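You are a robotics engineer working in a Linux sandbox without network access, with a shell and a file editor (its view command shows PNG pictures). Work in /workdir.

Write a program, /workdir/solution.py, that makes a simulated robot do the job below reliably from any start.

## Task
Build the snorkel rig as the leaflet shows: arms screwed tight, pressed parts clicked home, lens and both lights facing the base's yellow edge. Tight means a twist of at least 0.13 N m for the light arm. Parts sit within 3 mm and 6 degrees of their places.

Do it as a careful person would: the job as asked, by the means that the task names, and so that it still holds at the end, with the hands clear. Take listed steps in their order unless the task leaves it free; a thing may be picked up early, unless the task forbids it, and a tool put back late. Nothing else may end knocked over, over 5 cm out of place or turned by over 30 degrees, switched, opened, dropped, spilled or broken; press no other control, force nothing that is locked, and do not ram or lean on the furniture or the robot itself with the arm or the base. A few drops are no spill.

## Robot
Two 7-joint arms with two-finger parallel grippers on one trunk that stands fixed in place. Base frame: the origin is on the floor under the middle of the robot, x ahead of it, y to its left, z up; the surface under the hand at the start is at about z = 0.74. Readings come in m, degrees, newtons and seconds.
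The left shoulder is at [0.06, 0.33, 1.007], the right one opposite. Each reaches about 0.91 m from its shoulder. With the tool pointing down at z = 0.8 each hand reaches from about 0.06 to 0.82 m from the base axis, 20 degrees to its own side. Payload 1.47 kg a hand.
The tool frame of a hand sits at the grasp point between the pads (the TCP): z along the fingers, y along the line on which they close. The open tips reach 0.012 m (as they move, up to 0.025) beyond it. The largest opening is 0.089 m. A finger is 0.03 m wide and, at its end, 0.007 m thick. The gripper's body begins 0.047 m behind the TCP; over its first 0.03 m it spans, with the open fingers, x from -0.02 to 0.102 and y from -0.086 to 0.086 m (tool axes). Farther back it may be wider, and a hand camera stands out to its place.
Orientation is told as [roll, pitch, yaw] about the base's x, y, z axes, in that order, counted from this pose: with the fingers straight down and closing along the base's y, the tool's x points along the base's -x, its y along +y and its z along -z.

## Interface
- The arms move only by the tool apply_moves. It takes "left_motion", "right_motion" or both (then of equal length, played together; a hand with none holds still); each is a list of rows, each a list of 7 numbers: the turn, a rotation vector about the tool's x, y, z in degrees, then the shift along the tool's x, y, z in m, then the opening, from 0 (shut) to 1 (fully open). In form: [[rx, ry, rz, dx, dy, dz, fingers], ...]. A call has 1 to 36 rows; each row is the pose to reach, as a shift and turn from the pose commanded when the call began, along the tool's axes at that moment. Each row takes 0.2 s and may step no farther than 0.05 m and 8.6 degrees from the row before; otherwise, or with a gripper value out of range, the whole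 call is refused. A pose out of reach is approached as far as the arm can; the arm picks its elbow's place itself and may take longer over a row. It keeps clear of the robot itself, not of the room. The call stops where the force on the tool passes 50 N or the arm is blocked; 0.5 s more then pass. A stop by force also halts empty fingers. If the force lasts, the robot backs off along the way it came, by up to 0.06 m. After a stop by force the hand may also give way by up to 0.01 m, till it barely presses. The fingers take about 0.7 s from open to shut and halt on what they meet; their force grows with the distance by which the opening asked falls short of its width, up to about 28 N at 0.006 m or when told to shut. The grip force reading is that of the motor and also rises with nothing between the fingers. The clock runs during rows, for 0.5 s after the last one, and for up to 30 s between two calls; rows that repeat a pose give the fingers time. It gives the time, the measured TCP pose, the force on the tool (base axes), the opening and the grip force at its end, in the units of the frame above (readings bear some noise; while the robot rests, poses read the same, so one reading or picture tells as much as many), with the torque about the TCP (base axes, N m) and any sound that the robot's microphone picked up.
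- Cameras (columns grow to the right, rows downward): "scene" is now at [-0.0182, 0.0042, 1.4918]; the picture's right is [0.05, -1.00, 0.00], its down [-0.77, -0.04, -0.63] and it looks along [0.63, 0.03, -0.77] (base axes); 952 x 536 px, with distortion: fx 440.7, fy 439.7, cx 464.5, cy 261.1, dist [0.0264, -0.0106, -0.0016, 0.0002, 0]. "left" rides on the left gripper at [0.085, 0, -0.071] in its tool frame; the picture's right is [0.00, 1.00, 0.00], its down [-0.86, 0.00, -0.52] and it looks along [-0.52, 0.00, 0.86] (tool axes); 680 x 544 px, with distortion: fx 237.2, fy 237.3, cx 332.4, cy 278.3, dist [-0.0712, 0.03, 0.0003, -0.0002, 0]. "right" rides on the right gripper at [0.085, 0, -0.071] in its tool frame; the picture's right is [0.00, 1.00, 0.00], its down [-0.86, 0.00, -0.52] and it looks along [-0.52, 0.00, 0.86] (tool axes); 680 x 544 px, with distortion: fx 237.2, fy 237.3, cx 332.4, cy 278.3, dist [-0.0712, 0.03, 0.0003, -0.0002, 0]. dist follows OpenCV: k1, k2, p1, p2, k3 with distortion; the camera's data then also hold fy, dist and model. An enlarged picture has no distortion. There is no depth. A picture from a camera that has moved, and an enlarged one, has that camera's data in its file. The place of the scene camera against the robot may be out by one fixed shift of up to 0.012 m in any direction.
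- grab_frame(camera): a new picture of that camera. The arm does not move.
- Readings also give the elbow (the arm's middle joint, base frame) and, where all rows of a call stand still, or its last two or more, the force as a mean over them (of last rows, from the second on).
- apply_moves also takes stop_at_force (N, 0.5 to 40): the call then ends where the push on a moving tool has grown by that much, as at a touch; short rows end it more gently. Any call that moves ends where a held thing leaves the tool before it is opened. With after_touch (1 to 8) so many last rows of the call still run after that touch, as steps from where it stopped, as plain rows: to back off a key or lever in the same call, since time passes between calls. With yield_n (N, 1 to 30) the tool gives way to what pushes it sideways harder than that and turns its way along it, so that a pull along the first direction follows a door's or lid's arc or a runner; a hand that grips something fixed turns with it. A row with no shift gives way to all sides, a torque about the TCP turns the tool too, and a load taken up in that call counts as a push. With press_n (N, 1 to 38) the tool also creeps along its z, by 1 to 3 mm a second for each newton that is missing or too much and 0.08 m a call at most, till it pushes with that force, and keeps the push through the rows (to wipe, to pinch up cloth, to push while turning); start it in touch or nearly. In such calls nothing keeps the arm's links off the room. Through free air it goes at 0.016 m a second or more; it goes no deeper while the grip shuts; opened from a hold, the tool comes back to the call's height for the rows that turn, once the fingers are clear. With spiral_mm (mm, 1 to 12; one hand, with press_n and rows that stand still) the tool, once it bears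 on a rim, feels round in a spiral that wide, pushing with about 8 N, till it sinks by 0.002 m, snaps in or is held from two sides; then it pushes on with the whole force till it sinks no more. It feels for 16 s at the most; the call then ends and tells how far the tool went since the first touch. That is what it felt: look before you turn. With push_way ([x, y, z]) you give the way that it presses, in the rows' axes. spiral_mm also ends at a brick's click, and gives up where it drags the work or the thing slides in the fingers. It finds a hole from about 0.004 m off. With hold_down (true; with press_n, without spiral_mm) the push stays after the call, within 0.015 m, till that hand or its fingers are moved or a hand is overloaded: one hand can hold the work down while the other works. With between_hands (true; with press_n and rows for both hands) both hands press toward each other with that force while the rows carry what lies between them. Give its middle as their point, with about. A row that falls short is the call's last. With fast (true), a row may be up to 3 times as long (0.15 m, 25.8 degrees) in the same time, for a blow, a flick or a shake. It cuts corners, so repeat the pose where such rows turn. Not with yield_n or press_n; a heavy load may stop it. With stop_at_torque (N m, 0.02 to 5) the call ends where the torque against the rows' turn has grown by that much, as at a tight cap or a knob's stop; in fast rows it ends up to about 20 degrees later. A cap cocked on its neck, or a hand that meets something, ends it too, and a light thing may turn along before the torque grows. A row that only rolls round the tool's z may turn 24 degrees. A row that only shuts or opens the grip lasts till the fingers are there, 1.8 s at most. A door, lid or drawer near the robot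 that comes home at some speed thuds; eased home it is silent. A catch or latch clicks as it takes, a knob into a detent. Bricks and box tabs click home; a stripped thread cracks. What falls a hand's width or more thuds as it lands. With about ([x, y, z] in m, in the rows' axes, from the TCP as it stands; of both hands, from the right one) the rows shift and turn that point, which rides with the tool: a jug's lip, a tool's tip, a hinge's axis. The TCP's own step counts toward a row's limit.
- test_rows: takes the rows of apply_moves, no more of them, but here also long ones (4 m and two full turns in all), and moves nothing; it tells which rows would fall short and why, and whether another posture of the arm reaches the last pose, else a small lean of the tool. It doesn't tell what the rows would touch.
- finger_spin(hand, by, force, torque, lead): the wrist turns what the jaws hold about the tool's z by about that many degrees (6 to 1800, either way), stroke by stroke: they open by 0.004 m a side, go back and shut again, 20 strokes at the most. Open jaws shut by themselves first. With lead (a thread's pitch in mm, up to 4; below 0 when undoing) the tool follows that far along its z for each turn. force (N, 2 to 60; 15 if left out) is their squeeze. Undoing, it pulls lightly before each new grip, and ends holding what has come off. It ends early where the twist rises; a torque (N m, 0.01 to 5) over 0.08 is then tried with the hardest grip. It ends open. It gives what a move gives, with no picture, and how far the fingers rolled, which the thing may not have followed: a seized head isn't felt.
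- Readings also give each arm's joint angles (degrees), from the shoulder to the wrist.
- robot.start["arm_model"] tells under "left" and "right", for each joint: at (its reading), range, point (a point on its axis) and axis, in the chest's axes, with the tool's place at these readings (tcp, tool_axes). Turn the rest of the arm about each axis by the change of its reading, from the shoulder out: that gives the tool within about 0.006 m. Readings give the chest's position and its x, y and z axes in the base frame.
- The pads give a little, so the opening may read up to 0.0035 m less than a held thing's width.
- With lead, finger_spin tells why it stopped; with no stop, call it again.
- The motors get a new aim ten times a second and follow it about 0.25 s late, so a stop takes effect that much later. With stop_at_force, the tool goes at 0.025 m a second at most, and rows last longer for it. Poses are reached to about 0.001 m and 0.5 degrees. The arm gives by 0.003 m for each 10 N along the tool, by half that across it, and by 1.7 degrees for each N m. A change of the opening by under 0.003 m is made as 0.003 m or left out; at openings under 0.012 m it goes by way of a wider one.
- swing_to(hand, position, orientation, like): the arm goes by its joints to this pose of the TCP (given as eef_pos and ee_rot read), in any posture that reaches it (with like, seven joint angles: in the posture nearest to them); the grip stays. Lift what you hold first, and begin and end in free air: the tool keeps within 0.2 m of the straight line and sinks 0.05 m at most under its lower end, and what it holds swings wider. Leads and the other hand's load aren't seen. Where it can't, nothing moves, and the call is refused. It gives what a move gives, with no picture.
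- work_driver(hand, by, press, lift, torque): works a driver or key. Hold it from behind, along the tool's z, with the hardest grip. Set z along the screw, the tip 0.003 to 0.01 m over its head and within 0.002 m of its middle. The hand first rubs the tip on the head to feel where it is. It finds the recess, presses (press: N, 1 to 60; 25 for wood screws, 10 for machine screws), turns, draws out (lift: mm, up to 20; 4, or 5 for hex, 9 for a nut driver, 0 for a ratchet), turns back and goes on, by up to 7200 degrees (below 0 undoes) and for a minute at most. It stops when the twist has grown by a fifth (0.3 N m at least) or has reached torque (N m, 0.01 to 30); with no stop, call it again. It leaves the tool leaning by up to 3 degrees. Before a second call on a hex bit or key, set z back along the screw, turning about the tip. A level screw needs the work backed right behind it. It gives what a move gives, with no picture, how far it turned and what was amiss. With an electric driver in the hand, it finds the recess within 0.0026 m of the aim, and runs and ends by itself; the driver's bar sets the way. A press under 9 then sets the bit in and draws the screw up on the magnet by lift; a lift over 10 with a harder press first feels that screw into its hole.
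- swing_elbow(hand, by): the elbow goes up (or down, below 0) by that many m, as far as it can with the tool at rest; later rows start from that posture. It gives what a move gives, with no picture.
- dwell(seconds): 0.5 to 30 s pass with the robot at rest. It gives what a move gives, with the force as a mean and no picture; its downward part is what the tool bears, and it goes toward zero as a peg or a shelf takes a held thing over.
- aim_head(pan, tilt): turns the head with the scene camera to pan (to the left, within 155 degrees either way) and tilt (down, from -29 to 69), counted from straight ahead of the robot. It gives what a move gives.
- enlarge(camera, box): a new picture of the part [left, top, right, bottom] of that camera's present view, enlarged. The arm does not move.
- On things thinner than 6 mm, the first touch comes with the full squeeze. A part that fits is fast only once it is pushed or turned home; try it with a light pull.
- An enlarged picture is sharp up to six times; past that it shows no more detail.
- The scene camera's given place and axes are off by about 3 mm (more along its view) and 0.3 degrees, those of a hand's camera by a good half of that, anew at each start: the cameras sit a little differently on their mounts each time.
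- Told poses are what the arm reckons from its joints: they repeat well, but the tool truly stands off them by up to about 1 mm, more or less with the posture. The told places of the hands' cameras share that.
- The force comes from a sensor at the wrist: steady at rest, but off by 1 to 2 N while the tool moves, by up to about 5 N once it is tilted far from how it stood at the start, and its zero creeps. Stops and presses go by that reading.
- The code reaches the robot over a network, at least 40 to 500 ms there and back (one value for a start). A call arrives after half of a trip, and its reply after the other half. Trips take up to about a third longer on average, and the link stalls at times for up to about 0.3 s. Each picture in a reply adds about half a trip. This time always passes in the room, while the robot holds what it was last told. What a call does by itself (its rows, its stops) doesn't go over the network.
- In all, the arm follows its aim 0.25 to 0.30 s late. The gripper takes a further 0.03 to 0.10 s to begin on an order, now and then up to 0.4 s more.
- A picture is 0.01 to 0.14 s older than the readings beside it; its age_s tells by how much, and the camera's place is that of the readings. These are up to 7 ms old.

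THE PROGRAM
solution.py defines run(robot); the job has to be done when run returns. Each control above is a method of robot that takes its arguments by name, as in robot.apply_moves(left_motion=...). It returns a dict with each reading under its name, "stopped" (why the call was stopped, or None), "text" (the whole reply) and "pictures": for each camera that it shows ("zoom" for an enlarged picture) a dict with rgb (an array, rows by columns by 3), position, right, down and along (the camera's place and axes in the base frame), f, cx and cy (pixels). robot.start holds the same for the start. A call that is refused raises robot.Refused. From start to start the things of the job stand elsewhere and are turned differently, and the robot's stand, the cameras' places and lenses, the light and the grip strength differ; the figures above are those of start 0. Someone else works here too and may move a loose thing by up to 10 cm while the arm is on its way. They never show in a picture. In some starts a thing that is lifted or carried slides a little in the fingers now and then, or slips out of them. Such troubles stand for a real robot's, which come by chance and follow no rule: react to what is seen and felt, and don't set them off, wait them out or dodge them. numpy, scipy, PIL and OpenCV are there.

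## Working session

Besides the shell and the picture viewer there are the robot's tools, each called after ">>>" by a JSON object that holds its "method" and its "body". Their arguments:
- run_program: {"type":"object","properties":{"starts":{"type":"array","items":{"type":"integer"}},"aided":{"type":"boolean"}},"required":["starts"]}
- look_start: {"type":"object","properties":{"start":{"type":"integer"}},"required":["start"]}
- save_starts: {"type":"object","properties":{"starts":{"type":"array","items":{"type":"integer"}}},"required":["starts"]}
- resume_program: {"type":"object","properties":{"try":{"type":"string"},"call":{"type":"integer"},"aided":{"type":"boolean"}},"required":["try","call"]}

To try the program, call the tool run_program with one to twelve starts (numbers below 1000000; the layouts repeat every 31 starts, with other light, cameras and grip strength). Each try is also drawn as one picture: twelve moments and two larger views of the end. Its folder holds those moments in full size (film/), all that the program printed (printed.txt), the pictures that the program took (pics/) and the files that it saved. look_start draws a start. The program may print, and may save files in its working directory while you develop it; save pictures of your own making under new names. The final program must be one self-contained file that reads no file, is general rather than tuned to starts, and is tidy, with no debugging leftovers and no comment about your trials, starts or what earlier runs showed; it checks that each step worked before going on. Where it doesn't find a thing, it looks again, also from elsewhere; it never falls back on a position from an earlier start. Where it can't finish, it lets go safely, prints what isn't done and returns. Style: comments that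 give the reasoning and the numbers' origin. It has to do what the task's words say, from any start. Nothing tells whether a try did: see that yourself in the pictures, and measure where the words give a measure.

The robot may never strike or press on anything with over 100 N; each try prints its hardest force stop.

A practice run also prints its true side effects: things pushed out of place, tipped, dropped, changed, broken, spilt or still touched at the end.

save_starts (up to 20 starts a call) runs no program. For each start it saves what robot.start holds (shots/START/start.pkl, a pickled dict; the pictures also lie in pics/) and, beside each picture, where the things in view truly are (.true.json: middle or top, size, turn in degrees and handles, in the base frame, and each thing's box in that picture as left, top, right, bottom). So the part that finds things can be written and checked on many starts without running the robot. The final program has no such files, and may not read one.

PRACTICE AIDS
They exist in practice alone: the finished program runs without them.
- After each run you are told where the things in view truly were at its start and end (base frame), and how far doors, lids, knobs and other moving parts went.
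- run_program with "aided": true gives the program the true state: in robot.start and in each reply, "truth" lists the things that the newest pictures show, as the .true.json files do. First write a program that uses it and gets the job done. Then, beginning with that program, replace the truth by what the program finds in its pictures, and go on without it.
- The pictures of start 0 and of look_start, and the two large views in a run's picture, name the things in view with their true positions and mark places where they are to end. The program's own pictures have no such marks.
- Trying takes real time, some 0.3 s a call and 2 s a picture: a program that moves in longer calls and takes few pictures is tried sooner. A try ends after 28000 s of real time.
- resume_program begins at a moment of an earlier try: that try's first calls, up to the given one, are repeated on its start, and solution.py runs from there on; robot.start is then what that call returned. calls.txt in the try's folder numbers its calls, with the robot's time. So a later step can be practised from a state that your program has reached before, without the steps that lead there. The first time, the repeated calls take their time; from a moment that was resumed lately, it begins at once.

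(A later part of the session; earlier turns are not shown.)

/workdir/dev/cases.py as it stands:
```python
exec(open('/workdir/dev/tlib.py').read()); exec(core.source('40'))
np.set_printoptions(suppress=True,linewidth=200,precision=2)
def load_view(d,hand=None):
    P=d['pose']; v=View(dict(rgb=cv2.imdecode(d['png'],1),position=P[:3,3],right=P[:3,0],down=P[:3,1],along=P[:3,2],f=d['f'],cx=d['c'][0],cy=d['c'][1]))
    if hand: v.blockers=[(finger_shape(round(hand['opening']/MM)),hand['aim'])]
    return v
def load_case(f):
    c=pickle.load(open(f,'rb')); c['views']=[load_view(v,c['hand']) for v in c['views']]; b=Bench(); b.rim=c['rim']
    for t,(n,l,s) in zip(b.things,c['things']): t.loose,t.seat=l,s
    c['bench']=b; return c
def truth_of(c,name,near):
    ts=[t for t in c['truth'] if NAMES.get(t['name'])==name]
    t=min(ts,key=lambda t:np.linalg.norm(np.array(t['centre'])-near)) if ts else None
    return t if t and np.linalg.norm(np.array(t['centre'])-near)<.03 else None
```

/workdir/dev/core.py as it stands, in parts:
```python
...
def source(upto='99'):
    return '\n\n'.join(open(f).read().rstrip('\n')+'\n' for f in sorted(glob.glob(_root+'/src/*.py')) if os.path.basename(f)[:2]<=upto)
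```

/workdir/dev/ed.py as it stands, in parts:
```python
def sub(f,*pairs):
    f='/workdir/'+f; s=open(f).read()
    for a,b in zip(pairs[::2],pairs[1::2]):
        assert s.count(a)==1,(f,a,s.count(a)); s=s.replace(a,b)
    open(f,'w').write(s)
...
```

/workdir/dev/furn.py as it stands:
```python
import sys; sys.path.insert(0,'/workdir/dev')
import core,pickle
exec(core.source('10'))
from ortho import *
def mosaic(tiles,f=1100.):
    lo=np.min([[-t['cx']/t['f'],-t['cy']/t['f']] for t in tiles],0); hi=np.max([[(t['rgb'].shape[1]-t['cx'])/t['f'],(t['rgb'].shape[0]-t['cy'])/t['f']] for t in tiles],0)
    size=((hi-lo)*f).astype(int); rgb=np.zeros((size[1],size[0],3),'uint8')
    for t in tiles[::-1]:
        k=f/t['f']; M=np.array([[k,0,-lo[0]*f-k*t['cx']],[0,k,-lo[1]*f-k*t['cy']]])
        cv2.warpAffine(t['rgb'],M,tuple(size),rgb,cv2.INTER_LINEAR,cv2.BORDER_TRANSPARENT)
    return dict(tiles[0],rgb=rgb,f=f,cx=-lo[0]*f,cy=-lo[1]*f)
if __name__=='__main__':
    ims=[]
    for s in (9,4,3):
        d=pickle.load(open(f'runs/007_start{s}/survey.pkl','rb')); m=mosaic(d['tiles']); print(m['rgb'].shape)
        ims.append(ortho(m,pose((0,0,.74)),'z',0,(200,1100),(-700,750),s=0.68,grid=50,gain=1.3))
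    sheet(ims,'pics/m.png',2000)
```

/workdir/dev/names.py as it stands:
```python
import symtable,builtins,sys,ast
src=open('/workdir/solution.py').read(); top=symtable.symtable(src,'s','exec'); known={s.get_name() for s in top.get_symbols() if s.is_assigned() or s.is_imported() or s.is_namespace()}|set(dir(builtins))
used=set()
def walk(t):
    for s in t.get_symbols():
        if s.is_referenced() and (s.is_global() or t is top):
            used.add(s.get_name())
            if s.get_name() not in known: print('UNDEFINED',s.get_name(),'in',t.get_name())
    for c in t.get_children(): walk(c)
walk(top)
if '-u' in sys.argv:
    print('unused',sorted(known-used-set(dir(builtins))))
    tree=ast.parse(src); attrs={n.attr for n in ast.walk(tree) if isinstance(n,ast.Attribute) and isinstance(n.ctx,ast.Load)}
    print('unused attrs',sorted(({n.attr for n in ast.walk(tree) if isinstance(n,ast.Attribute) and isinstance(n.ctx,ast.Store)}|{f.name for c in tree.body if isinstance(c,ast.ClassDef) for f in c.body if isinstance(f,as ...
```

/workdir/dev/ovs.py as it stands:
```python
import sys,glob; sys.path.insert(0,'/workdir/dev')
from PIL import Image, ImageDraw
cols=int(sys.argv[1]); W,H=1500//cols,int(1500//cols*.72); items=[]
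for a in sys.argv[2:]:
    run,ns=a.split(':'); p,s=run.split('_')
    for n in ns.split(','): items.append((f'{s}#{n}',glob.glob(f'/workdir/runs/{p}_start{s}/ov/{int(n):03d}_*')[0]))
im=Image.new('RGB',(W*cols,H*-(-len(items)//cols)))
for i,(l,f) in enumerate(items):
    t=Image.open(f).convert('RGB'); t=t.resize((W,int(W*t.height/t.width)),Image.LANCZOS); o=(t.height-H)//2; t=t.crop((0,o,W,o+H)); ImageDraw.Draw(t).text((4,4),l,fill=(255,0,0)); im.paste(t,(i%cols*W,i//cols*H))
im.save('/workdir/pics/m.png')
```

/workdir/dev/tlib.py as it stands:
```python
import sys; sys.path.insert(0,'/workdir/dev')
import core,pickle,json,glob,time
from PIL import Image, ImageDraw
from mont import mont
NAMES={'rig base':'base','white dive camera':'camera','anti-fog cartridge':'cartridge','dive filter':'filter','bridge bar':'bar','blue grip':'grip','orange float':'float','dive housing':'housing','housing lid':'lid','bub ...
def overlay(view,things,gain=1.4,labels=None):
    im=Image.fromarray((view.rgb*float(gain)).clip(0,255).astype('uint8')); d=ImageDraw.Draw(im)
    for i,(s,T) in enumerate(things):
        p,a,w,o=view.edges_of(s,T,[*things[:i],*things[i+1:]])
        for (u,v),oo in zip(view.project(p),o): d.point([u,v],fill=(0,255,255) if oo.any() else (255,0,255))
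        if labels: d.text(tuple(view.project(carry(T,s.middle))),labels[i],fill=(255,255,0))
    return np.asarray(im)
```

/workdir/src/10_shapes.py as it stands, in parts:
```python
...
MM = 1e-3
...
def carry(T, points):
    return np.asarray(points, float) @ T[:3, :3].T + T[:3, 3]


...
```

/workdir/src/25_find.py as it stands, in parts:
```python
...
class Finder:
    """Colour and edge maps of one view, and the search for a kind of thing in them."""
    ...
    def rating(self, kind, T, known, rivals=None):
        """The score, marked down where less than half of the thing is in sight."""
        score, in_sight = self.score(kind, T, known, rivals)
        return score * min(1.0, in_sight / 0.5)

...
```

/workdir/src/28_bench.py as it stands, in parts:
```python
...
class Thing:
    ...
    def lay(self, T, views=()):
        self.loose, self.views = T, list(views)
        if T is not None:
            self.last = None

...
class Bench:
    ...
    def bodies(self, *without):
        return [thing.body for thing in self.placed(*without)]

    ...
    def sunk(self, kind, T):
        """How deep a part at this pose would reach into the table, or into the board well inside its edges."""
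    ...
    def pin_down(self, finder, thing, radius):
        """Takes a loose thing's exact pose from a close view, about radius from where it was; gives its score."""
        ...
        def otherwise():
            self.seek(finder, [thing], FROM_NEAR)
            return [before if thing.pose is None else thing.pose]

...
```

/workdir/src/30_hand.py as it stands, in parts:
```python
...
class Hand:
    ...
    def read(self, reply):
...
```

```bash
cd /workdir; ls -la /tmp/roll* ; cat dev/t_roll.py | head -90; cat dev/t_roll_show.py; cat src/00_head.py; cat dev/mk; cat dev/mkexp.py
```

```text
-rw-r--r-- 1 agent agent  87060 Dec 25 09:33 /tmp/roll_a_0.pkl
-rw-r--r-- 1 agent agent  91661 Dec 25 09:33 /tmp/roll_a_1.pkl
-rw-r--r-- 1 agent agent      0 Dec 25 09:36 /tmp/roll_b.err
-rw-r--r-- 1 agent agent 111161 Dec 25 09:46 /tmp/roll_b_0.pkl
-rw-r--r-- 1 agent agent  10204 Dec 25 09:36 /tmp/roll_b_1.pkl
# replays the looks at lights; prints the roll, old against new
exec(open('/workdir/dev/cases.py').read().replace("source('40')","source('28')"))
import os
def roll(T): return np.degrees(np.arctan2(T[2,0],T[2,2]))
part,parts=int(sys.argv[1]),int(sys.argv[2]); out=[]
runs=sorted(sum((glob.glob(f'runs/{p}*') for p in sys.argv[4:]),[]))[part::parts]
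for run_ in runs:
    log=open(run_+'/log.txt').read().splitlines(); prev=None; seq=None
    for f_ in sorted(glob.glob(f'{run_}/cases/*_in_light.pkl')):
        n=int(f_.split('/')[-1][:3]); i=next((i for i,l in enumerate(log) if l.endswith(f'#{n}')),None)
        if i is None or (run_.endswith('030_start20') and 58<n<120 or run_.endswith('030_start20') and n>130): continue
        nv=int(re.search(r' n(\d) ',log[i]).group(1)); close='l  d[' in log[i] or 'r  d[' in log[i]
        c=load_case(f_); b=c['bench']; t=b.things[c['index']]; v=c['views'][0]
        if c['T'] is None: continue
        cont=prev and prev[0]==c['index'] and nv>1
        t.lay(prev[1] if cont else c['before'],prev[2] if cont else [])
        t0=time.time(); r=b.pin_down(Finder(v,c['hand']['rgb'],t.middle,1.2*MM),t,.008 if close else .025); prev=(c['index'],t.pose,t.views)
        if not cont: seq=dict(run=run_[5:],steps=[]); out.append(seq)
        nxt=[]
        for l in log[i+1:]:
            if 'inspect light' in l: break
            nxt+=re.findall('PECK|STUCK|verify light|slipped|moved',l)
            if 'verify light' in l: break
        seq['steps'].append(dict(n=n,old=c['T'],new=t.pose,r=r,dt=time.time()-t0,oldroll=roll(c['T']),newroll=roll(t.pose))); seq['end']=nxt
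pickle.dump(out,open(f'/tmp/roll_{sys.argv[3]}_{part}.pkl','wb'))
import pickle,sys,glob,numpy as np
S=sum((pickle.load(open(f,'rb')) for f in sorted(glob.glob(f'/tmp/roll_{sys.argv[1]}_*.pkl'))),[])
def ang(A,B): return np.degrees(np.arccos(np.clip((np.trace(A[:3,:3].T@B[:3,:3])-1)/2,-1,1)))
nd=0
for s in sorted(S,key=lambda s:s['run']):
    l=s['steps'][-1]; bad=any(e in('PECK','STUCK') for e in s['end']); d=ang(l['old'],l['new'])
    if d>4 or bad or len(sys.argv)>2:
        print(s['run'].replace('_start',' '),'#%d'%s['steps'][0]['n'],' '.join(f"{x['oldroll']:.0f}>{x['newroll']:.0f}({x['r']:.2f})" for x in s['steps']),''.join(e[0] for e in s['end']),'DIFF%.0f'%d if d>4 else '')
T=[x['dt'] for s in S for x in s['steps']]; print(len(S),'seqs',len(T),'looks, mean %.1fs max %.1fs'%(np.mean(T),max(T)))
import contextlib
import copy
import functools
import itertools
import re

import cv2
import numpy as np
from scipy.spatial import cKDTree
from scipy.spatial.transform import Rotation
#!/bin/bash
cd /workdir && python3 dev/mkexp.py 99 "$@" dev/trace.py && python3 dev/names.py
import sys; sys.path.insert(0,'/workdir/dev')
import core
extra=''.join(open(f).read()+'\n' for f in sys.argv[2:])
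open('/workdir/solution.py','w').write(core.source(sys.argv[1])+'\n'+extra)
```

```bash
cd /workdir; sleep 45; ps aux | grep t_roll | head -3; ls -la /tmp/roll*; python3 dev/t_roll_show.py b | cut -c1-170 | tail -n 50
```

```text
agent    15494  0.0  0.0   4320  2648 ?        S    09:47   0:00 grep t_roll
-rw-r--r-- 1 agent agent  87060 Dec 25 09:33 /tmp/roll_a_0.pkl
-rw-r--r-- 1 agent agent  91661 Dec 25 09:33 /tmp/roll_a_1.pkl
-rw-r--r-- 1 agent agent      0 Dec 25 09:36 /tmp/roll_b.err
-rw-r--r-- 1 agent agent 111161 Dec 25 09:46 /tmp/roll_b_0.pkl
-rw-r--r-- 1 agent agent  10204 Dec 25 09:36 /tmp/roll_b_1.pkl
029 78 #124 80>80(0.92) 80>80(0.90) 80>80(0.86) Pv 
030 21 #113 81>81(0.93) 80>80(0.90) 81>81(0.89) Pv 
031 110 #124 80>80(0.93) 80>80(0.77) Pv 
032 124 #123 17>80(0.91) 16>80(0.93) 17>80(0.92) SS DIFF62
032 124 #133 80>101(0.92)  DIFF21
032 124 #134 80>101(0.91) 80>101(0.85) 80>101(0.86) 80>101(0.83)  DIFF21
032 124 #142 80>101(0.87) 80>101(0.83) 80>101(0.82) 80>101(0.88) PSPS DIFF21
032 128 #110 80>80(0.90) 80>80(0.83) 80>80(0.87) 80>80(0.89) Sv 
032 132 #106 20>80(0.93) 20>80(0.88) 20>80(0.71) SS DIFF60
032 132 #129 32>81(0.92) 32>79(0.76) 28>81(0.85) SSSSSS DIFF53
032 133 #111 80>80(0.91) 80>80(0.90) 80>80(0.87) 80>80(0.88) SS 
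032 133 #131 63>63(0.97) 63>63(0.95) 63>63(0.90) Pv 
032 143 #115 81>81(0.87) 80>75(0.68) 80>80(0.77) PSv 
96 seqs 266 looks, mean 2.7s max 14.2s
```

```bash
cd /workdir; cat dev/core.py; sed -n 1,40p src/10_shapes.py
```

```text
import glob,os
_root=os.path.dirname(os.path.dirname(os.path.abspath(__file__)))
def source(upto='99'):
    return '\n\n'.join(open(f).read().rstrip('\n')+'\n' for f in sorted(glob.glob(_root+'/src/*.py')) if os.path.basename(f)[:2]<=upto)
# ----------------------------------------------------------------------------------------------
# Rigid poses and shapes
# ----------------------------------------------------------------------------------------------

MM = 1e-3
UP = np.array([0.0, 0.0, 1.0])


def unit(v):
    v = np.asarray(v, float)
    return v / np.maximum(np.linalg.norm(v, axis=-1, keepdims=True), 1e-12)


def turn(axis, degrees):
    return Rotation.from_rotvec(unit(axis) * degrees, degrees=True).as_matrix()


def pose(position=(0, 0, 0), rotation=None):
    T = np.eye(4)
    T[:3, 3] = position
    if rotation is not None:
        T[:3, :3] = rotation
    return T


def upright(x, y, z, yaw=0.0):
    return pose((x, y, z), turn(UP, yaw))


def inverse(T):
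    return pose(-T[:3, :3].T @ T[:3, 3], T[:3, :3].T)


def carry(T, points):
    return np.asarray(points, float) @ T[:3, :3].T + T[:3, 3]


def shifted(T, by):
    return pose(T[:3, 3] + by, T[:3, :3])
```

```bash
cd /workdir; grep -n "^# " src/*.py | grep -v "# ---" | head -60; sed -n 1,60p src/50_work.py
```

```text
src/10_shapes.py:2:# Rigid poses and shapes
src/15_parts.py:2:# The parts of the kit
src/15_parts.py:4:# Sizes are in mm, measured on the kit with the hand cameras. Each part's frame stands on its
src/15_parts.py:5:# bottom with z up, x along the base and -y toward the yellow edge, as the leaflet has it.
src/15_parts.py:8:# Hue and its tolerance (degrees), then the ranges of saturation and value, measured on the kit
src/15_parts.py:9:# with each camera's colours scaled so that the green table reads TABLE_RGB. The greys have no hue:
src/15_parts.py:10:# they are told from the table by their tint and from each other mostly by their outlines.
src/15_parts.py:264:# In the order in which they are sought: plain and large things first, so that the greys are
src/15_parts.py:265:# looked for only where nothing else explains the picture.
src/20_fit.py:2:# Pictures, and fitting a shape's edges to them
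src/25_find.py:2:# Finding things in a picture
src/28_bench.py:2:# What is known of the table and the things on it
src/28_bench.py:11:# Rounds of a search: the score that counts, how many of the usual, fallen and tumbled ways of lying
src/28_bench.py:12:# are tried, at how many patches of the thing's colour, and how far round each (in the thing's radii).
src/29_camera.py:2:# The cameras
src/30_hand.py:2:# The hands
src/30_hand.py:12:# N m, call by call: well over the 0.13 asked for, and under the 0.22 at which pads of the usual
src/30_hand.py:13:# strength slip. The thread's three turns take up the first call; the last two are for a weak grip.
src/40_plan.py:2:# Planning: where a hand fits, by which way it gets there, and which grasps take a part home
src/50_work.py:2:# The work
# ----------------------------------------------------------------------------------------------
# The work
# ----------------------------------------------------------------------------------------------

CATCH = 3 * MM  # a catch holds a part up by under 2 mm, a rim that it has missed by over 5 mm
UPRIGHT_REACH = 0.67  # from the shoulder, for a hand that points straight down from over a light arm's top
ATTEMPTS = 12  # at one seat; a slip or a moved part costs one each


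class Builder:
    def __init__(self, robot):
        self.robot, self.bench = robot, Bench()
        self.hands = [Hand(robot, name) for name in ("left", "right")]
        self.head = self.last_overview = None
        self.barred = []  # (hand, tool pose) pairs that have failed for the present seat
        self.errand = None  # the pair that a hand last set out for
        self.subject = None  # the thing that was last chosen for that seat

    # ---- Moving about

    def travel(self, hand, goal, purpose, opening=None):
        """Takes a hand through free air to a pose, once the other is home; tells whether it got there.

        If it doesn't, or couldn't go on to the pose that is the purpose of it, that one is barred.
        """
        cloud, self.errand = self.bench.cloud(), (hand, purpose)
        cramped = opening and opening > hand.opening + MM and clearance(hand, hand.aim, opening, cloud) < 3 * MM
        flipped = not hand.held and hand.joints[5] < 0  # a wrist that has bent the other way soon meets its limits
        self.park(None if cramped or flipped else hand)
        if opening:
            hand.set_opening(opening)
        poses = find_way(hand, goal, cloud)
        if poses and hand.reaches([*poses, purpose]) and hand.follow(poses):
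            return True
        self.barred.append(self.errand)
        return False

    def park(self, but=None):
        for hand in self.hands:
            if hand is not but and distance(hand.aim, hand.home) > 0.02:
                poses = find_way(hand, hand.home, self.bench.cloud())
                arrived = poses and hand.follow(poses)
                if not arrived and hand.aim[2, 3] < hand.home[2, 3]:
                    hand.grope((hand.home[2, 3] - hand.aim[2, 3]) * UP, 0.005)
                if not arrived or np.abs(hand.joints - HOME_JOINTS).max() > 45:
                    hand.swing_home()

    def hover(self, points, earlier=(), hands=None):
        """Brings an empty hand's camera to where it looks down on these points; gives that hand, or None.

        It likes to be 55 degrees away from the earlier views, which may take a slanting one. Where the
        place is too far, the hand stays nearer, and at last leans outward.
        """
        middle, cloud = points.mean(0), self.bench.cloud()
        tall = [body for body in self.bench.bodies() if body[0].gap(carry(inverse(body[1]), [middle])) > 0.01]
        options = []
        for hand, roll, height, (nearer, lean), ahead in itertools.product(
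                hands or self.hands, range(-120, 121, 30), (0.1, 0.16, 0.24),
                ((0, 0), (0.06, 0), (0.12, 0), (0.12, 30)), (-0.04, 0.04)[:1 + bool(earlier)]):
            inward = unit((hand.shoulder - middle) * (1, 1, 0))
```

```bash
cd /workdir; cat > src/00_head.py <<'EOF'
"""Builds the snorkel rig of the leaflet.

Each part is a solid model whose edges and colours are fitted to the pictures: first to the head
camera's, then to a hand camera's from close by. A planner picks the hand and the grasp that take a
part to its seat (by way of a rest on the table where it lies the wrong way up). The part is looked
at in the jaws, let down by touch, then pressed or screwed home, and looked at again before the next.
Lengths are in m, angles in degrees and forces in N unless a comment says otherwise.
"""

import contextlib
import copy
import functools
import itertools
import re

import cv2
import numpy as np
from scipy.spatial import cKDTree
from scipy.spatial.transform import Rotation
EOF
export OMP_NUM_THREADS=1; dev/mk; python3 dev/names.py -u; time python3 dev/t_mock.py runs/030_start21/cases/001_survey.pkl 2>&1 | tail -n 15 | cut -c1-200
```

```text
unused []
unused attrs ['__getattr__']
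  route housing 1.0s r10(1.2)d8w38 r10(1.0)d8w38 l10(1.0)d8w38 l10(1.4)d8w38
  route float 0.1s r0(0.4)d30w46 r0(0.3)d30w46
  route float 13.9s r40(1.7)d22w46 r40(1.3)d22w46
  route float 2.2s l10(0.5)d30w46 l10(0.3)d30w46
  route float 0.1s l0(0.3)d30w46 l0(0.3)d30w46
  route level 17.2s r20(2.0)d6w26 r20(2.0)d6w26
  route light 0.5s l10(0.8)d12w62 l10(0.7)d12w62
  route light 0.2s l35(1.0)d22w62 l10(0.9)d22w62
  route arm 0.1s l0(0.2)d42w16 l0(0.2)d42w16
  route arm 0.1s l0(0.2)d42w16 l0(0.2)d42w16
  route arm 0.1s l0(0.2)d42w16 l0(0.2)d42w16 r0(0.2)d42w16 r0(0.2)d42w16
  route float 9.0s l10(1.0)d8w46 l10(1.3)d8w46
The snorkel rig is built.
runs/030_start21/cases/001_survey.pkl robot time 688 cpu 76 seated 17
real	1m18.357s
user	1m17.632s
sys	0m0.331s
```

```bash
cd /workdir; ps aux | grep t_roll | head -3; ls -la /tmp/roll_b*; python3 dev/t_roll_show.py b | cut -c1-170 | tail -n 40
```

```text
agent    15572  0.0  0.0   4320  2648 ?        S    09:49   0:00 grep t_roll
-rw-r--r-- 1 agent agent      0 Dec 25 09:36 /tmp/roll_b.err
-rw-r--r-- 1 agent agent 111161 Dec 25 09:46 /tmp/roll_b_0.pkl
-rw-r--r-- 1 agent agent  10204 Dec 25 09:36 /tmp/roll_b_1.pkl
029 78 #124 80>80(0.92) 80>80(0.90) 80>80(0.86) Pv 
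030 21 #113 81>81(0.93) 80>80(0.90) 81>81(0.89) Pv 
031 110 #124 80>80(0.93) 80>80(0.77) Pv 
032 124 #123 17>80(0.91) 16>80(0.93) 17>80(0.92) SS DIFF62
032 124 #133 80>101(0.92)  DIFF21
032 124 #134 80>101(0.91) 80>101(0.85) 80>101(0.86) 80>101(0.83)  DIFF21
032 124 #142 80>101(0.87) 80>101(0.83) 80>101(0.82) 80>101(0.88) PSPS DIFF21
032 128 #110 80>80(0.90) 80>80(0.83) 80>80(0.87) 80>80(0.89) Sv 
032 132 #106 20>80(0.93) 20>80(0.88) 20>80(0.71) SS DIFF60
032 132 #129 32>81(0.92) 32>79(0.76) 28>81(0.85) SSSSSS DIFF53
032 133 #111 80>80(0.91) 80>80(0.90) 80>80(0.87) 80>80(0.88) SS 
032 133 #131 63>63(0.97) 63>63(0.95) 63>63(0.90) Pv 
032 143 #115 81>81(0.87) 80>75(0.68) 80>80(0.77) PSv 
96 seqs 266 looks, mean 2.7s max 14.2s
```

```bash
cd /workdir; for i in $(seq 1 50); do pgrep -f t_roll.py >/dev/null || break; sleep 10; done; python3 dev/t_roll_show.py b | cut -c1-170 | tail -n 40; cat /tmp/roll_b.err
```

```text
029 71 #114 80>80(0.92) 80>80(0.88) 80>80(0.88) SS 
029 77 #189 57>28(0.88) 57>22(0.79) 56>49(0.78)  DIFF8
029 78 #124 80>80(0.92) 80>80(0.90) 80>80(0.86) Pv 
030 21 #113 81>81(0.93) 80>80(0.90) 81>81(0.89) Pv 
030 28 #102 80>80(0.93) 80>80(0.87) 80>80(0.79) 80>80(0.90) Pv 
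031 108 #130 80>80(0.91) 80>80(0.92) 80>80(0.92) PS 
031 110 #124 80>80(0.93) 80>80(0.77) Pv 
031 51 #111 80>80(0.90) 80>80(0.85) PSv 
032 124 #123 17>80(0.91) 16>80(0.93) 17>80(0.92) SS DIFF62
032 124 #133 80>101(0.92)  DIFF21
032 124 #134 80>101(0.91) 80>101(0.85) 80>101(0.86) 80>101(0.83)  DIFF21
032 124 #142 80>101(0.87) 80>101(0.83) 80>101(0.82) 80>101(0.88) PSPS DIFF21
032 128 #110 80>80(0.90) 80>80(0.83) 80>80(0.87) 80>80(0.89) Sv 
032 129 #109 80>80(0.91) 80>80(0.92) 80>80(0.86) Pv 
032 129 #124 80>80(0.90) 78>78(0.81) 80>80(0.85) Pv 
032 132 #106 20>80(0.93) 20>80(0.88) 20>80(0.71) SS DIFF60
032 132 #129 32>81(0.92) 32>79(0.76) 28>81(0.85) SSSSSS DIFF53
032 133 #111 80>80(0.91) 80>80(0.90) 80>80(0.87) 80>80(0.88) SS 
032 133 #131 63>63(0.97) 63>63(0.95) 63>63(0.90) Pv 
032 136 #120 -0>-0(0.96) 0>0(0.96) -0>-0(0.95) Pv 
032 143 #115 81>81(0.87) 80>75(0.68) 80>80(0.77) PSv 
201 seqs 549 looks, mean 2.8s max 25.1s
```

```bash
cd /workdir; export OMP_NUM_THREADS=1; grep -n "#189\|#19[0-9]" runs/029_start77/log.txt | cut -c1-220 | head; python3 dev/ovs.py 3 029_77:189,190,191 
```

```text
607:[2040s c883] inspect light l [524.8 260.9 750.6]y174.2l59.1 d[0.6 1.4 1.6]r[-1.9  0.8  0.5] 0.88 n1 err[0.3 0.8 1.2]t59/59 #189
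610:[2047s c886] inspect light l [524.8 260.9 750.8]y174.3l59.2 d[ 0.  -0.   0.1]r[0.1 0.  0.1] 0.81 n2 err[0.3 0.8 1.3]t59/59 #190
616:[2083s c891] inspect light r [524.5 259.9 749.1]y175.7l58.7 d[-0.9 -1.3 -1.4]r[ 1.2 -2.1 -0.4] 0.73 n3 err[-0.6 -0.5 -0.2]t59/59 #191
628:[2107s c900] inspect light l [525.1 261.7 750.5]y174.5l59.4 d[1.2 2.  1.1]r[-1.1  2.3  0.3] 0.88 n1 err[0.6 1.5 0.9]t59/59 #192
631:[2114s c903] inspect light l [524.7 261.4 749.8]y174.4l59.8 d[-0.3 -0.2 -0.8]r[-0.1  0.6  0.1] 0.87 n2 err[0.3 1.3 0.1]t59/60 #193
637:[2129s c908] inspect light r [524.7 261.  750.4]y-176.7l60.0 d[-0.5 -0.9  0.5]r[ 5.5 -5.5  2.2] 0.73 n3 err[-0.2  0.3  0.6]t59/60 #194
641:[2139s c911] inspect light r [525.4 259.2 746.5]y173.7l56.6 d[ 0.2 -1.3 -2.7]r[-5.8  1.3 -3. ] 0.85 n3 err[ 0.  -1.  -2.1]t59/57 #195
645:[2142s c914] inspect light r [524.7 258.9 746.8]y173.2l58.6 d[-0.1 -0.3 -0.4]r[-0.1  3.1 -0. ] 0.93 n3 err[-0.1 -1.3 -2.5]t59/59 #196
657:[2159s c923] inspect light l [524.4 260.3 750.6]y173.8l59.0 d[-0.1  1.5  3.7]r[0.2 0.4 0.4] 0.88 n1 err[-0.1  0.2  1.2]t59/59 #197
660:[2166s c926] inspect light l [524.5 260.3 750.7]y174.1l59.2 d[ 0.  -0.1  0.1]r[ 0.3 -0.1 -0. ] 0.89 n2 err[-0.1  0.1  1.3]t59/59 #198
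```

View /workdir/pics/m.png

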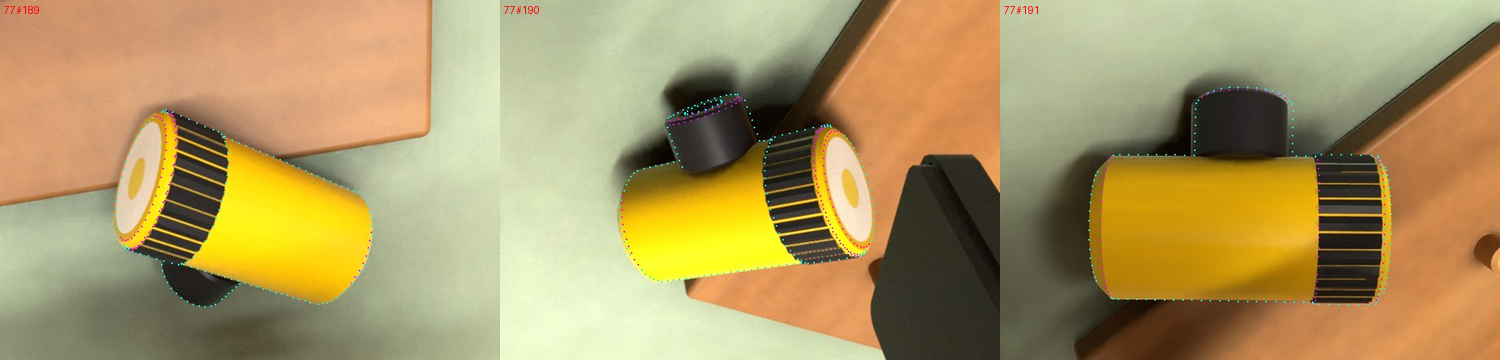

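```bash
cd /workdir; grep -n "def pin_down" -A75 src/28_bench.py; grep -n "def sunk" -A16 src/28_bench.py; grep -n "def rolled_by" -B2 -A22 src/15_parts.py; grep -n "likenesses" src/*.py
```

```text
254:    def pin_down(self, finder, thing, radius):
255-        """Takes a loose thing's exact pose from a close view, about radius from where it was; gives its score."""
256-        kind, before, others = thing.kind, thing.pose, self.bodies(thing)
257-        sure = 0.85 if kind.askew else SURE  # a light's barrel fits however it is rolled
258-
259-        def fitted(T, views, spread=CLOSE_ASKEW):
260-            T, _ = fit([each.view for each in views], [(kind.shape, T)], spread, 5 * MM, others)
261-            ratings = [each.rating(kind, T, others) for each in views]
262-            # One view can suit a pose that is in the table, above all if that hides a part which is hard to see.
263-            return min(ratings[0], np.mean(ratings)) - 15 * max(0.0, self.sunk(kind, T) - 4 * MM), T, views
264-
265-        def flat(starts, views):
266-            poses = [P for P in (self.rested(thing, T, finder.view.eye) for T in starts) if P is not None]
267-            return max((fitted(P, views, CLOSE_FLAT) for P in poses), key=first, default=(-1, before, []))
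268-
269-        def climbed(starts, views):
270-            """A free fit can bend to the picture's errors, so it has to be clearly better than a flat one.
271-            Edges pull only from a few mm away, so it is also begun tipped to each side."""
272-            level = flat(starts, views)
273-            if level[0] > sure:
274-                return level
275-            best = max((fitted(T, views) for T in starts), key=first)
276-            tip = np.clip(6 * MM / kind.shape.radius, 0.06, 0.2)
277-            for _ in range(3):
278-                about = carry(best[1], kind.shape.middle)
279-                tipped = max((fitted(nudged(best[1], np.r_[way * tip, 0, 0, 0], about), views)
280-                              for way in (X, -X, Y, -Y)), key=first)
281-                if tipped[0] < best[0] + 0.01:
282-                    break
283-                best = tipped
284-            level = max(level, flat([best[1]], views), key=first)
285-            return level if level[0] > best[0] - 0.08 else best
286-
287-        @functools.cache
288-        def nearby():
289-            middle, floor = carry(before, kind.shape.middle), max(carry(before, kind.shape.hull)[:, 2].min(), TABLE_Z)
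290-            poses = kind.all_yaws([before[:3, :3], *(kind.usual if kind.askew else [])], middle, floor)
291-            rolled = [nudged(before, np.r_[before[:3, :3] @ axis * angle, 0, 0, 0], middle)
292-                      for axis in kind.askew for angle in np.radians(range(-90, 91, 15))]
293-            return [before, *(lowered(kind, T, finder.view.eye, floor) for T in rolled),
294-                    *finder.search(kind, poses, radius, finder.rivals(kind, others))]
295-
296-        @functools.cache
297-        def otherwise():
298-            self.seek(finder, [thing], FROM_NEAR)
299-            return [before if thing.pose is None else thing.pose]
300-
301-        def sought(views):
302-            best = climbed([before], views) if len(views) > 1 else (-1, before, [])
303-            for starts in (nearby, otherwise):
304-                if best[0] < sure:
305-                    found = climbed(starts(), views)
306-                    # While the thing passes at its place, a better likeness elsewhere is something else.
307-                    if found[0] > best[0] + 0.08 and (best[0] < FOUND or distance(found[1], before) < 0.08):
308-                        best = found
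309-            return best
310-
311-        # Earlier views tell what one alone can't, but count only as long as the thing hasn't moved.
312-        score, T, views = sought([finder, *thing.views[:2]])
313-        if score < FOUND and len(views) > 1:
314-            score, T, views = sought([finder])
315-        for turned in [T @ likeness for likeness in kind.likenesses]:
316-            if fitted(turned, views)[0] > score and (found := climbed([turned], views))[0] > score + 0.03:
317-                score, T, views = found
318-        thing.lay(kind.nearest_alike(T, before), views)
319-        return score
92:    def sunk(self, kind, T):
93-        """How deep a part at this pose would reach into the table, or into the board well inside its edges."""
94-        points, (board,) = carry(T, kind.shape.hull), self.all("board")
95-        floor = np.full(len(points), TABLE_Z)
96-        if board.pose is not None and kind.grasps:
97-            halfway = np.c_[points[:, :2], floor + 6 * MM]
98-            floor += 12 * MM * (board.kind.shape.gap(carry(inverse(board.pose), halfway)) < -4 * MM)
99-        return (floor - points[:, 2]).max()
100-
101-    def rested(self, thing, T, eye=None):
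102-        """T set exactly as the thing has to rest there, or None if it may be leaning on something.
103-
104-        Clear of all else it lies on the table in one of its few ways. Among other things only standing
105-        upright is sure: on the table or a holder, or at any height in a seat of the rig.
106-        """
107-        kind, floor = thing.kind, TABLE_Z
108-        points, middle = carry(T, kind.rough.hull), carry(T, kind.shape.middle)
253-
254-
255:def rolled_by(*degrees):
256-    """The directions of a part that point down when it has rolled so far about its y, to either side."""
257-    return [turn(Y, side * angle) @ -Z for angle in degrees for side in (1, -1)]
258-
259-
260-def round_pinch(radius, z):
261-    return [(Y, (0, 0), (-radius, radius), z)]
262-
263-
264-# In the order in which they are sought: plain and large things first, so that the greys are
265-# looked for only where nothing else explains the picture.
266-KINDS = {kind.name: kind for kind in (
267-    Kind("leaflet", leaflet_shape, "white", usual=[turn(X, 30) @ -Z]),
268-    Kind("base", base_shape, "slate"),
269-    Kind("float", float_shape, "orange", 4, 0, fallen=[X], pinches=round_pinch(23, (0, 42)), tube=True),
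270-    Kind("grip", grip_shape, "blue", 2, 0, fallen=[X], pinches=round_pinch(14.9, (0, 84.6)), tube=True, soft=True),
271-    Kind("lid", lid_shape, "teal", 1, 180, fallen=(Z, Y, X), likenesses=[180 * X],
272-         pinches=[(Y, (-45, 45), (-22.7, 22.7), (0, 23)), (Z, (-45, 45), (-22, 22), (0, 25))]),
273-    Kind("cartridge", cartridge_shape, "purple", 1, 180, fallen=(X, Y),
274-         pinches=[(axis, (-6, 6), (-14.5, 14.5), (0, 52)) for axis in (X, Y)]),
275-    Kind("level", level_shape, "green", 1, 0, fallen=(X, Z), likenesses=[180 * X], pinches=round_pinch(13, (0, 16.5))),
276-    # A light rests on its barrel and its socket, 80 degrees over. Its ribs can hold it at every 22.5 degrees
277-    # beyond that, and on the board's edge its socket hangs lower.
src/15_parts.py:181:    blind side its turn can't be told. likenesses are turns (rotation vectors) that leave its outline
src/15_parts.py:189:                 raised=0.0, tube=False, askew=(), soft=False, blind=(0, 0, 0), likenesses=()):
src/15_parts.py:202:        self.likenesses = [nudged(pose(), np.r_[np.radians(each), 0, 0, 0], self.shape.middle) for each in likenesses]
src/15_parts.py:271:    Kind("lid", lid_shape, "teal", 1, 180, fallen=(Z, Y, X), likenesses=[180 * X],
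src/15_parts.py:275:    Kind("level", level_shape, "green", 1, 0, fallen=(X, Z), likenesses=[180 * X], pinches=round_pinch(13, (0, 16.5))),
src/15_parts.py:280:         askew=[Y], blind=Z, likenesses=[180 * Z, 22 * Y, -22 * Y],
src/15_parts.py:293:    Kind("camera", camera_shape, "white", fallen=BLOCK_SIDES, likenesses=180 * np.eye(3),
src/28_bench.py:315:        for turned in [T @ likeness for likeness in kind.likenesses]:
```

```bash
cd /workdir; export OMP_NUM_THREADS=1; cat > /tmp/dbg77.py <<'EOF'
exec(open('/workdir/dev/cases.py').read().replace("source('40')","source('28')"))
def roll(T): return np.degrees(np.arctan2(T[2,0],T[2,2]))
_fit=fit
log=[]
def fit(views,bodies,*a,**k):
    r=_fit(views,bodies,*a,**k); log.append((bodies[0][1],r[0])); return r
for n in (189,192,197):
    c=load_case(glob.glob(f'runs/029_start77/cases/{n:03d}_*')[0]); b=c['bench']; t=b.things[c['index']]; v=c['views'][0]
    t.lay(c['before'],[]); log.clear()
    F=Finder(v,c['hand']['rgb'],t.middle,1.2*MM); others=b.bodies(t)
    print(n,'before',roll(c['before']),'old',roll(c['T']),'rating',F.rating(t.kind,c['T'],others),'sunk',b.sunk(t.kind,c['T'])/MM)
    r=b.pin_down(F,t,.025)
    for A,B in log: print('  %5.0f -> %5.0f  rating %.3f sunk %.1f z %.1f'%(roll(A),roll(B),F.rating(t.kind,B,others),b.sunk(t.kind,B)/MM,carry(B,t.kind.shape.middle)[2]/MM)) if F.rating(t.kind,B,others)>0.75 else None
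    print(' result',roll(t.pose),r)
EOF
python3 /tmp/dbg77.py
```

```text
189 before 57.41256561258911 old 56.95612709638114 rating 0.8777931760462797 sunk -0.9918064916419889
     57 ->    57  rating 0.878 sunk -1.0 z 762.2
    102 ->   103  rating 0.767 sunk -1.2 z 767.0
     87 ->    77  rating 0.789 sunk -1.2 z 764.3
     72 ->    57  rating 0.878 sunk -1.0 z 762.2
     57 ->    57  rating 0.878 sunk -1.0 z 762.2
     42 ->    57  rating 0.878 sunk -1.0 z 762.2
     27 ->    28  rating 0.883 sunk 4.0 z 760.4
     12 ->    13  rating 0.854 sunk 4.9 z 759.9
     57 ->    57  rating 0.878 sunk -1.0 z 762.2
     33 ->    30  rating 0.875 sunk 3.7 z 760.5
     36 ->    30  rating 0.875 sunk 3.7 z 760.5
     19 ->    21  rating 0.883 sunk 4.6 z 760.1
      6 ->     6  rating 0.884 sunk 4.9 z 759.7
     50 ->    57  rating 0.878 sunk -1.0 z 762.2
 result 27.67461566664541 0.8833977150935912
192 before 55.860569432926 old 57.28235670415758 rating 0.8762044423284808 sunk -0.6623639427749684
     56 ->    57  rating 0.876 sunk -0.7 z 761.9
    101 ->   101  rating 0.764 sunk -0.9 z 766.6
     86 ->    81  rating 0.784 sunk -0.9 z 764.5
     71 ->    57  rating 0.876 sunk -0.7 z 761.9
     56 ->    57  rating 0.876 sunk -0.7 z 761.9
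     41 ->    57  rating 0.876 sunk -0.7 z 761.9
     26 ->    26  rating 0.894 sunk 4.4 z 760.1
     56 ->    57  rating 0.876 sunk -0.7 z 761.9
     32 ->    30  rating 0.874 sunk 4.0 z 760.2
     21 ->    22  rating 0.775 sunk 5.1 z 759.6
     34 ->    30  rating 0.874 sunk 4.0 z 760.2
     18 ->    19  rating 0.863 sunk 4.9 z 759.8
      4 ->     5  rating 0.877 sunk 5.2 z 759.5
     48 ->    44  rating 0.848 sunk 1.7 z 761.1
 result 26.4971688579215 0.8888354864858033
197 before 56.45816598589064 old 56.92474827327697 rating 0.8815562362783271 sunk -1.0986749635703008
     56 ->    57  rating 0.882 sunk -1.1 z 762.2
     86 ->    57  rating 0.883 sunk -1.1 z 762.2
     71 ->    57  rating 0.882 sunk -1.1 z 762.2
     56 ->    57  rating 0.882 sunk -1.1 z 762.2
     41 ->    30  rating 0.864 sunk 3.7 z 760.5
     26 ->    27  rating 0.894 sunk 4.1 z 760.3
     11 ->    12  rating 0.852 sunk 4.9 z 759.8
     -4 ->    -4  rating 0.762 sunk 4.8 z 759.9
     56 ->    57  rating 0.882 sunk -1.1 z 762.2
     32 ->    30  rating 0.864 sunk 3.7 z 760.5
     35 ->    30  rating 0.864 sunk 3.7 z 760.5
     18 ->    20  rating 0.877 sunk 4.7 z 760.0
      5 ->     5  rating 0.879 sunk 5.0 z 759.7
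     49 ->    57  rating 0.882 sunk -1.1 z 762.2
 result 26.706413552331234 0.8921152222676981
```

```bash
cd /workdir; export OMP_NUM_THREADS=1; cat > /tmp/sunkstat.py <<'EOF'
exec(open('/workdir/dev/cases.py').read().replace("source('40')","source('28')"))
import collections
out=collections.defaultdict(list)
for f in sorted(glob.glob('runs/03[12]*/cases/*_in_*.pkl')):
    try: c=load_case(f)
    except Exception as e: continue
    if c.get('T') is None or 'index' not in c: continue
    b=c['bench']; t=b.things[c['index']]
    if not t.kind.grasps: continue
    s=b.sunk(t.kind,c['T'])/MM
    out[t.kind.name].append((s,f))
for k,v in out.items():
    s=np.array([x[0] for x in v]); print(k,len(s),'>1:',(s>1).sum(),'>2:',(s>2).sum(),'>3:',(s>3).sum(),'>4:',(s>4).sum(),[ (round(x[0],1),x[1][5:].replace('_start',' ').replace('/cases/','#')[:12]) for x in v if x[0]>2][:8])
EOF
time timeout 500 python3 /tmp/sunkstat.py
```

```text
housing 80 >1: 12 >2: 0 >3: 0 >4: 0 []
cartridge 55 >1: 6 >2: 4 >3: 1 >4: 1 [(np.float64(2.6), '031 108#015_'), (np.float64(2.0), '031 111#020_'), (np.float64(6.3), '032 130#012_'), (np.float64(2.1), '032 132#010_')]
camera 62 >1: 8 >2: 5 >3: 3 >4: 1 [(np.float64(2.1), '032 132#015_'), (np.float64(2.1), '032 132#018_'), (np.float64(3.1), '032 132#019_'), (np.float64(3.2), '032 132#020_'), (np.float64(4.3), '032 132#021_')]
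lid 67 >1: 12 >2: 2 >3: 1 >4: 0 [(np.float64(3.2), '032 132#027_'), (np.float64(2.0), '032 145#025_')]
filter 60 >1: 0 >2: 0 >3: 0 >4: 0 []
grip 112 >1: 7 >2: 1 >3: 0 >4: 0 [(np.float64(2.3), '031 95#040_i')]
bar 133 >1: 24 >2: 10 >3: 7 >4: 4 [(np.float64(2.1), '031 104#046_'), (np.float64(2.1), '031 104#047_'), (np.float64(3.8), '031 55#065_i'), (np.float64(3.0), '031 60#055_i'), (np.float64(3.5), '032 124#051_'), (np.float64(8.1), '032 129#052_'), (np.float64(8.0), '032 129#053_'), (np.float64(10.5), '032 129#054_')]
arm 143 >1: 7 >2: 2 >3: 1 >4: 0 [(np.float64(2.2), '031 103#065_'), (np.float64(3.4), '031 103#071_')]
float 227 >1: 17 >2: 3 >3: 2 >4: 0 [(np.float64(3.3), '032 132#082_'), (np.float64(3.9), '032 132#083_'), (np.float64(2.2), '032 132#094_')]
level 61 >1: 3 >2: 1 >3: 0 >4: 0 [(np.float64(2.2), '032 132#101_')]
light 303 >1: 59 >2: 14 >3: 11 >4: 11 [(np.float64(14.1), '032 124#123_'), (np.float64(13.6), '032 124#124_'), (np.float64(13.5), '032 124#125_'), (np.float64(2.3), '032 124#165_'), (np.float64(2.4), '032 125#102_'), (np.float64(2.5), '032 129#125_'), (np.float64(15.5), '032 132#106_'), (np.float64(15.3), '032 132#107_')]
real	0m13.732s
user	0m12.790s
sys	0m0.763s
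```

```bash
cd /workdir; export OMP_NUM_THREADS=1; python3 - <<'EOF'
exec(open('/workdir/dev/ed.py').read())
sub('src/28_bench.py',"self.sunk(kind, T) - 4 * MM","self.sunk(kind, T) - 2 * MM")
EOF
rm -f /tmp/roll_c_*; (python3 dev/t_roll.py 0 2 c 029_start77 032_start124 032_start132 032_start133 & python3 dev/t_roll.py 1 2 c 029_start77 032_start124 032_start132 032_start133; wait); python3 dev/t_roll_show.py c all | cut -c1-170
```

```text
029 77 #152 80>80(0.92) 80>80(0.92) 80>80(0.85) v 
029 77 #159 57>57(0.86) 57>57(0.87)  
029 77 #161 57>57(0.88) 57>57(0.86) 69>44(0.75) 57>57(0.80) 47>47(0.81) 48>48(0.82)  
029 77 #167 57>57(0.87) 57>57(0.88) 61>62(0.70)  
029 77 #170 57>57(0.89) 58>58(0.89) 58>58(0.87)  
029 77 #173 57>57(0.87) 57>57(0.85) 57>57(0.77)  
029 77 #176 57>57(0.90) 57>57(0.87) 57>57(0.74)  
029 77 #179 57>57(0.86) 58>59(0.81) 56>56(0.76)  
029 77 #182 57>57(0.87) 57>57(0.85) 52>52(0.72) 55>55(0.78)  
029 77 #186 57>57(0.91) 57>57(0.87) 57>57(0.76)  
029 77 #189 57>57(0.88) 57>57(0.82) 56>49(0.78)  DIFF8
029 77 #192 57>57(0.88) 58>58(0.87) 56>56(0.73) 54>54(0.84) 56>56(0.92)  
029 77 #197 57>57(0.88) 57>57(0.89) 55>55(0.75) 57>57(0.84) 55>55(0.89)  
032 124 #123 17>80(0.91) 16>80(0.93) 17>80(0.92) SS DIFF62
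032 124 #133 80>101(0.92)  DIFF21
032 124 #134 80>101(0.91) 80>101(0.85) 80>101(0.86) 80>101(0.83)  DIFF21
032 124 #139 80>101(0.94) 80>101(0.91) 102>102(0.86) m 
032 124 #142 80>101(0.87) 80>101(0.83) 80>101(0.82) 80>101(0.88) PSPS DIFF21
032 124 #155 0>0(0.90)  
032 124 #156 -0>-0(0.92) -0>-0(0.88) -0>-0(0.89) -0>-0(0.90) v 
032 124 #164 80>80(0.92) 74>75(0.86) 80>80(0.83) v 
032 132 #106 20>80(0.93) 20>80(0.88) 20>80(0.71) SS DIFF60
032 132 #116 80>80(0.95)  
032 132 #117 80>80(0.92) 80>80(0.68) 80>80(0.74) 80>80(0.75)  
032 132 #122 80>80(0.94) 80>80(0.92) 80>80(0.92) v 
032 132 #129 32>81(0.92) 32>79(0.76) 28>81(0.85) SSSSSS DIFF53
032 132 #163 80>80(0.92)  
032 132 #164 80>80(0.91) 80>80(0.80) 80>80(0.78) 80>80(0.88)  
032 132 #169 80>80(0.96) 80>80(0.95) 80>80(0.95) v 
032 133 #107 82>82(0.94) 75>75(0.74) 70>70(0.73) 78>78(0.80) m 
032 133 #111 80>80(0.91) 80>80(0.90) 80>80(0.87) 80>80(0.88) SS 
032 133 #122 80>80(0.90)  
032 133 #123 80>80(0.93) 80>80(0.79) 80>80(0.82) 80>80(0.80) v 
032 133 #131 63>63(0.97) 63>63(0.95) 63>63(0.90) Pv 
34 seqs 107 looks, mean 3.7s max 21.9s
```

```bash
cd /workdir; dev/mk; rm -rf /tmp/src_033; cp -r src /tmp/src_033; grep -c "" solution.py; grep -n "x_pull\|PULL" solution.py | head -3; df -h /workdir | tail -1
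```

```text
2750
/dev/vda        252G   17G   65G  21% /
```

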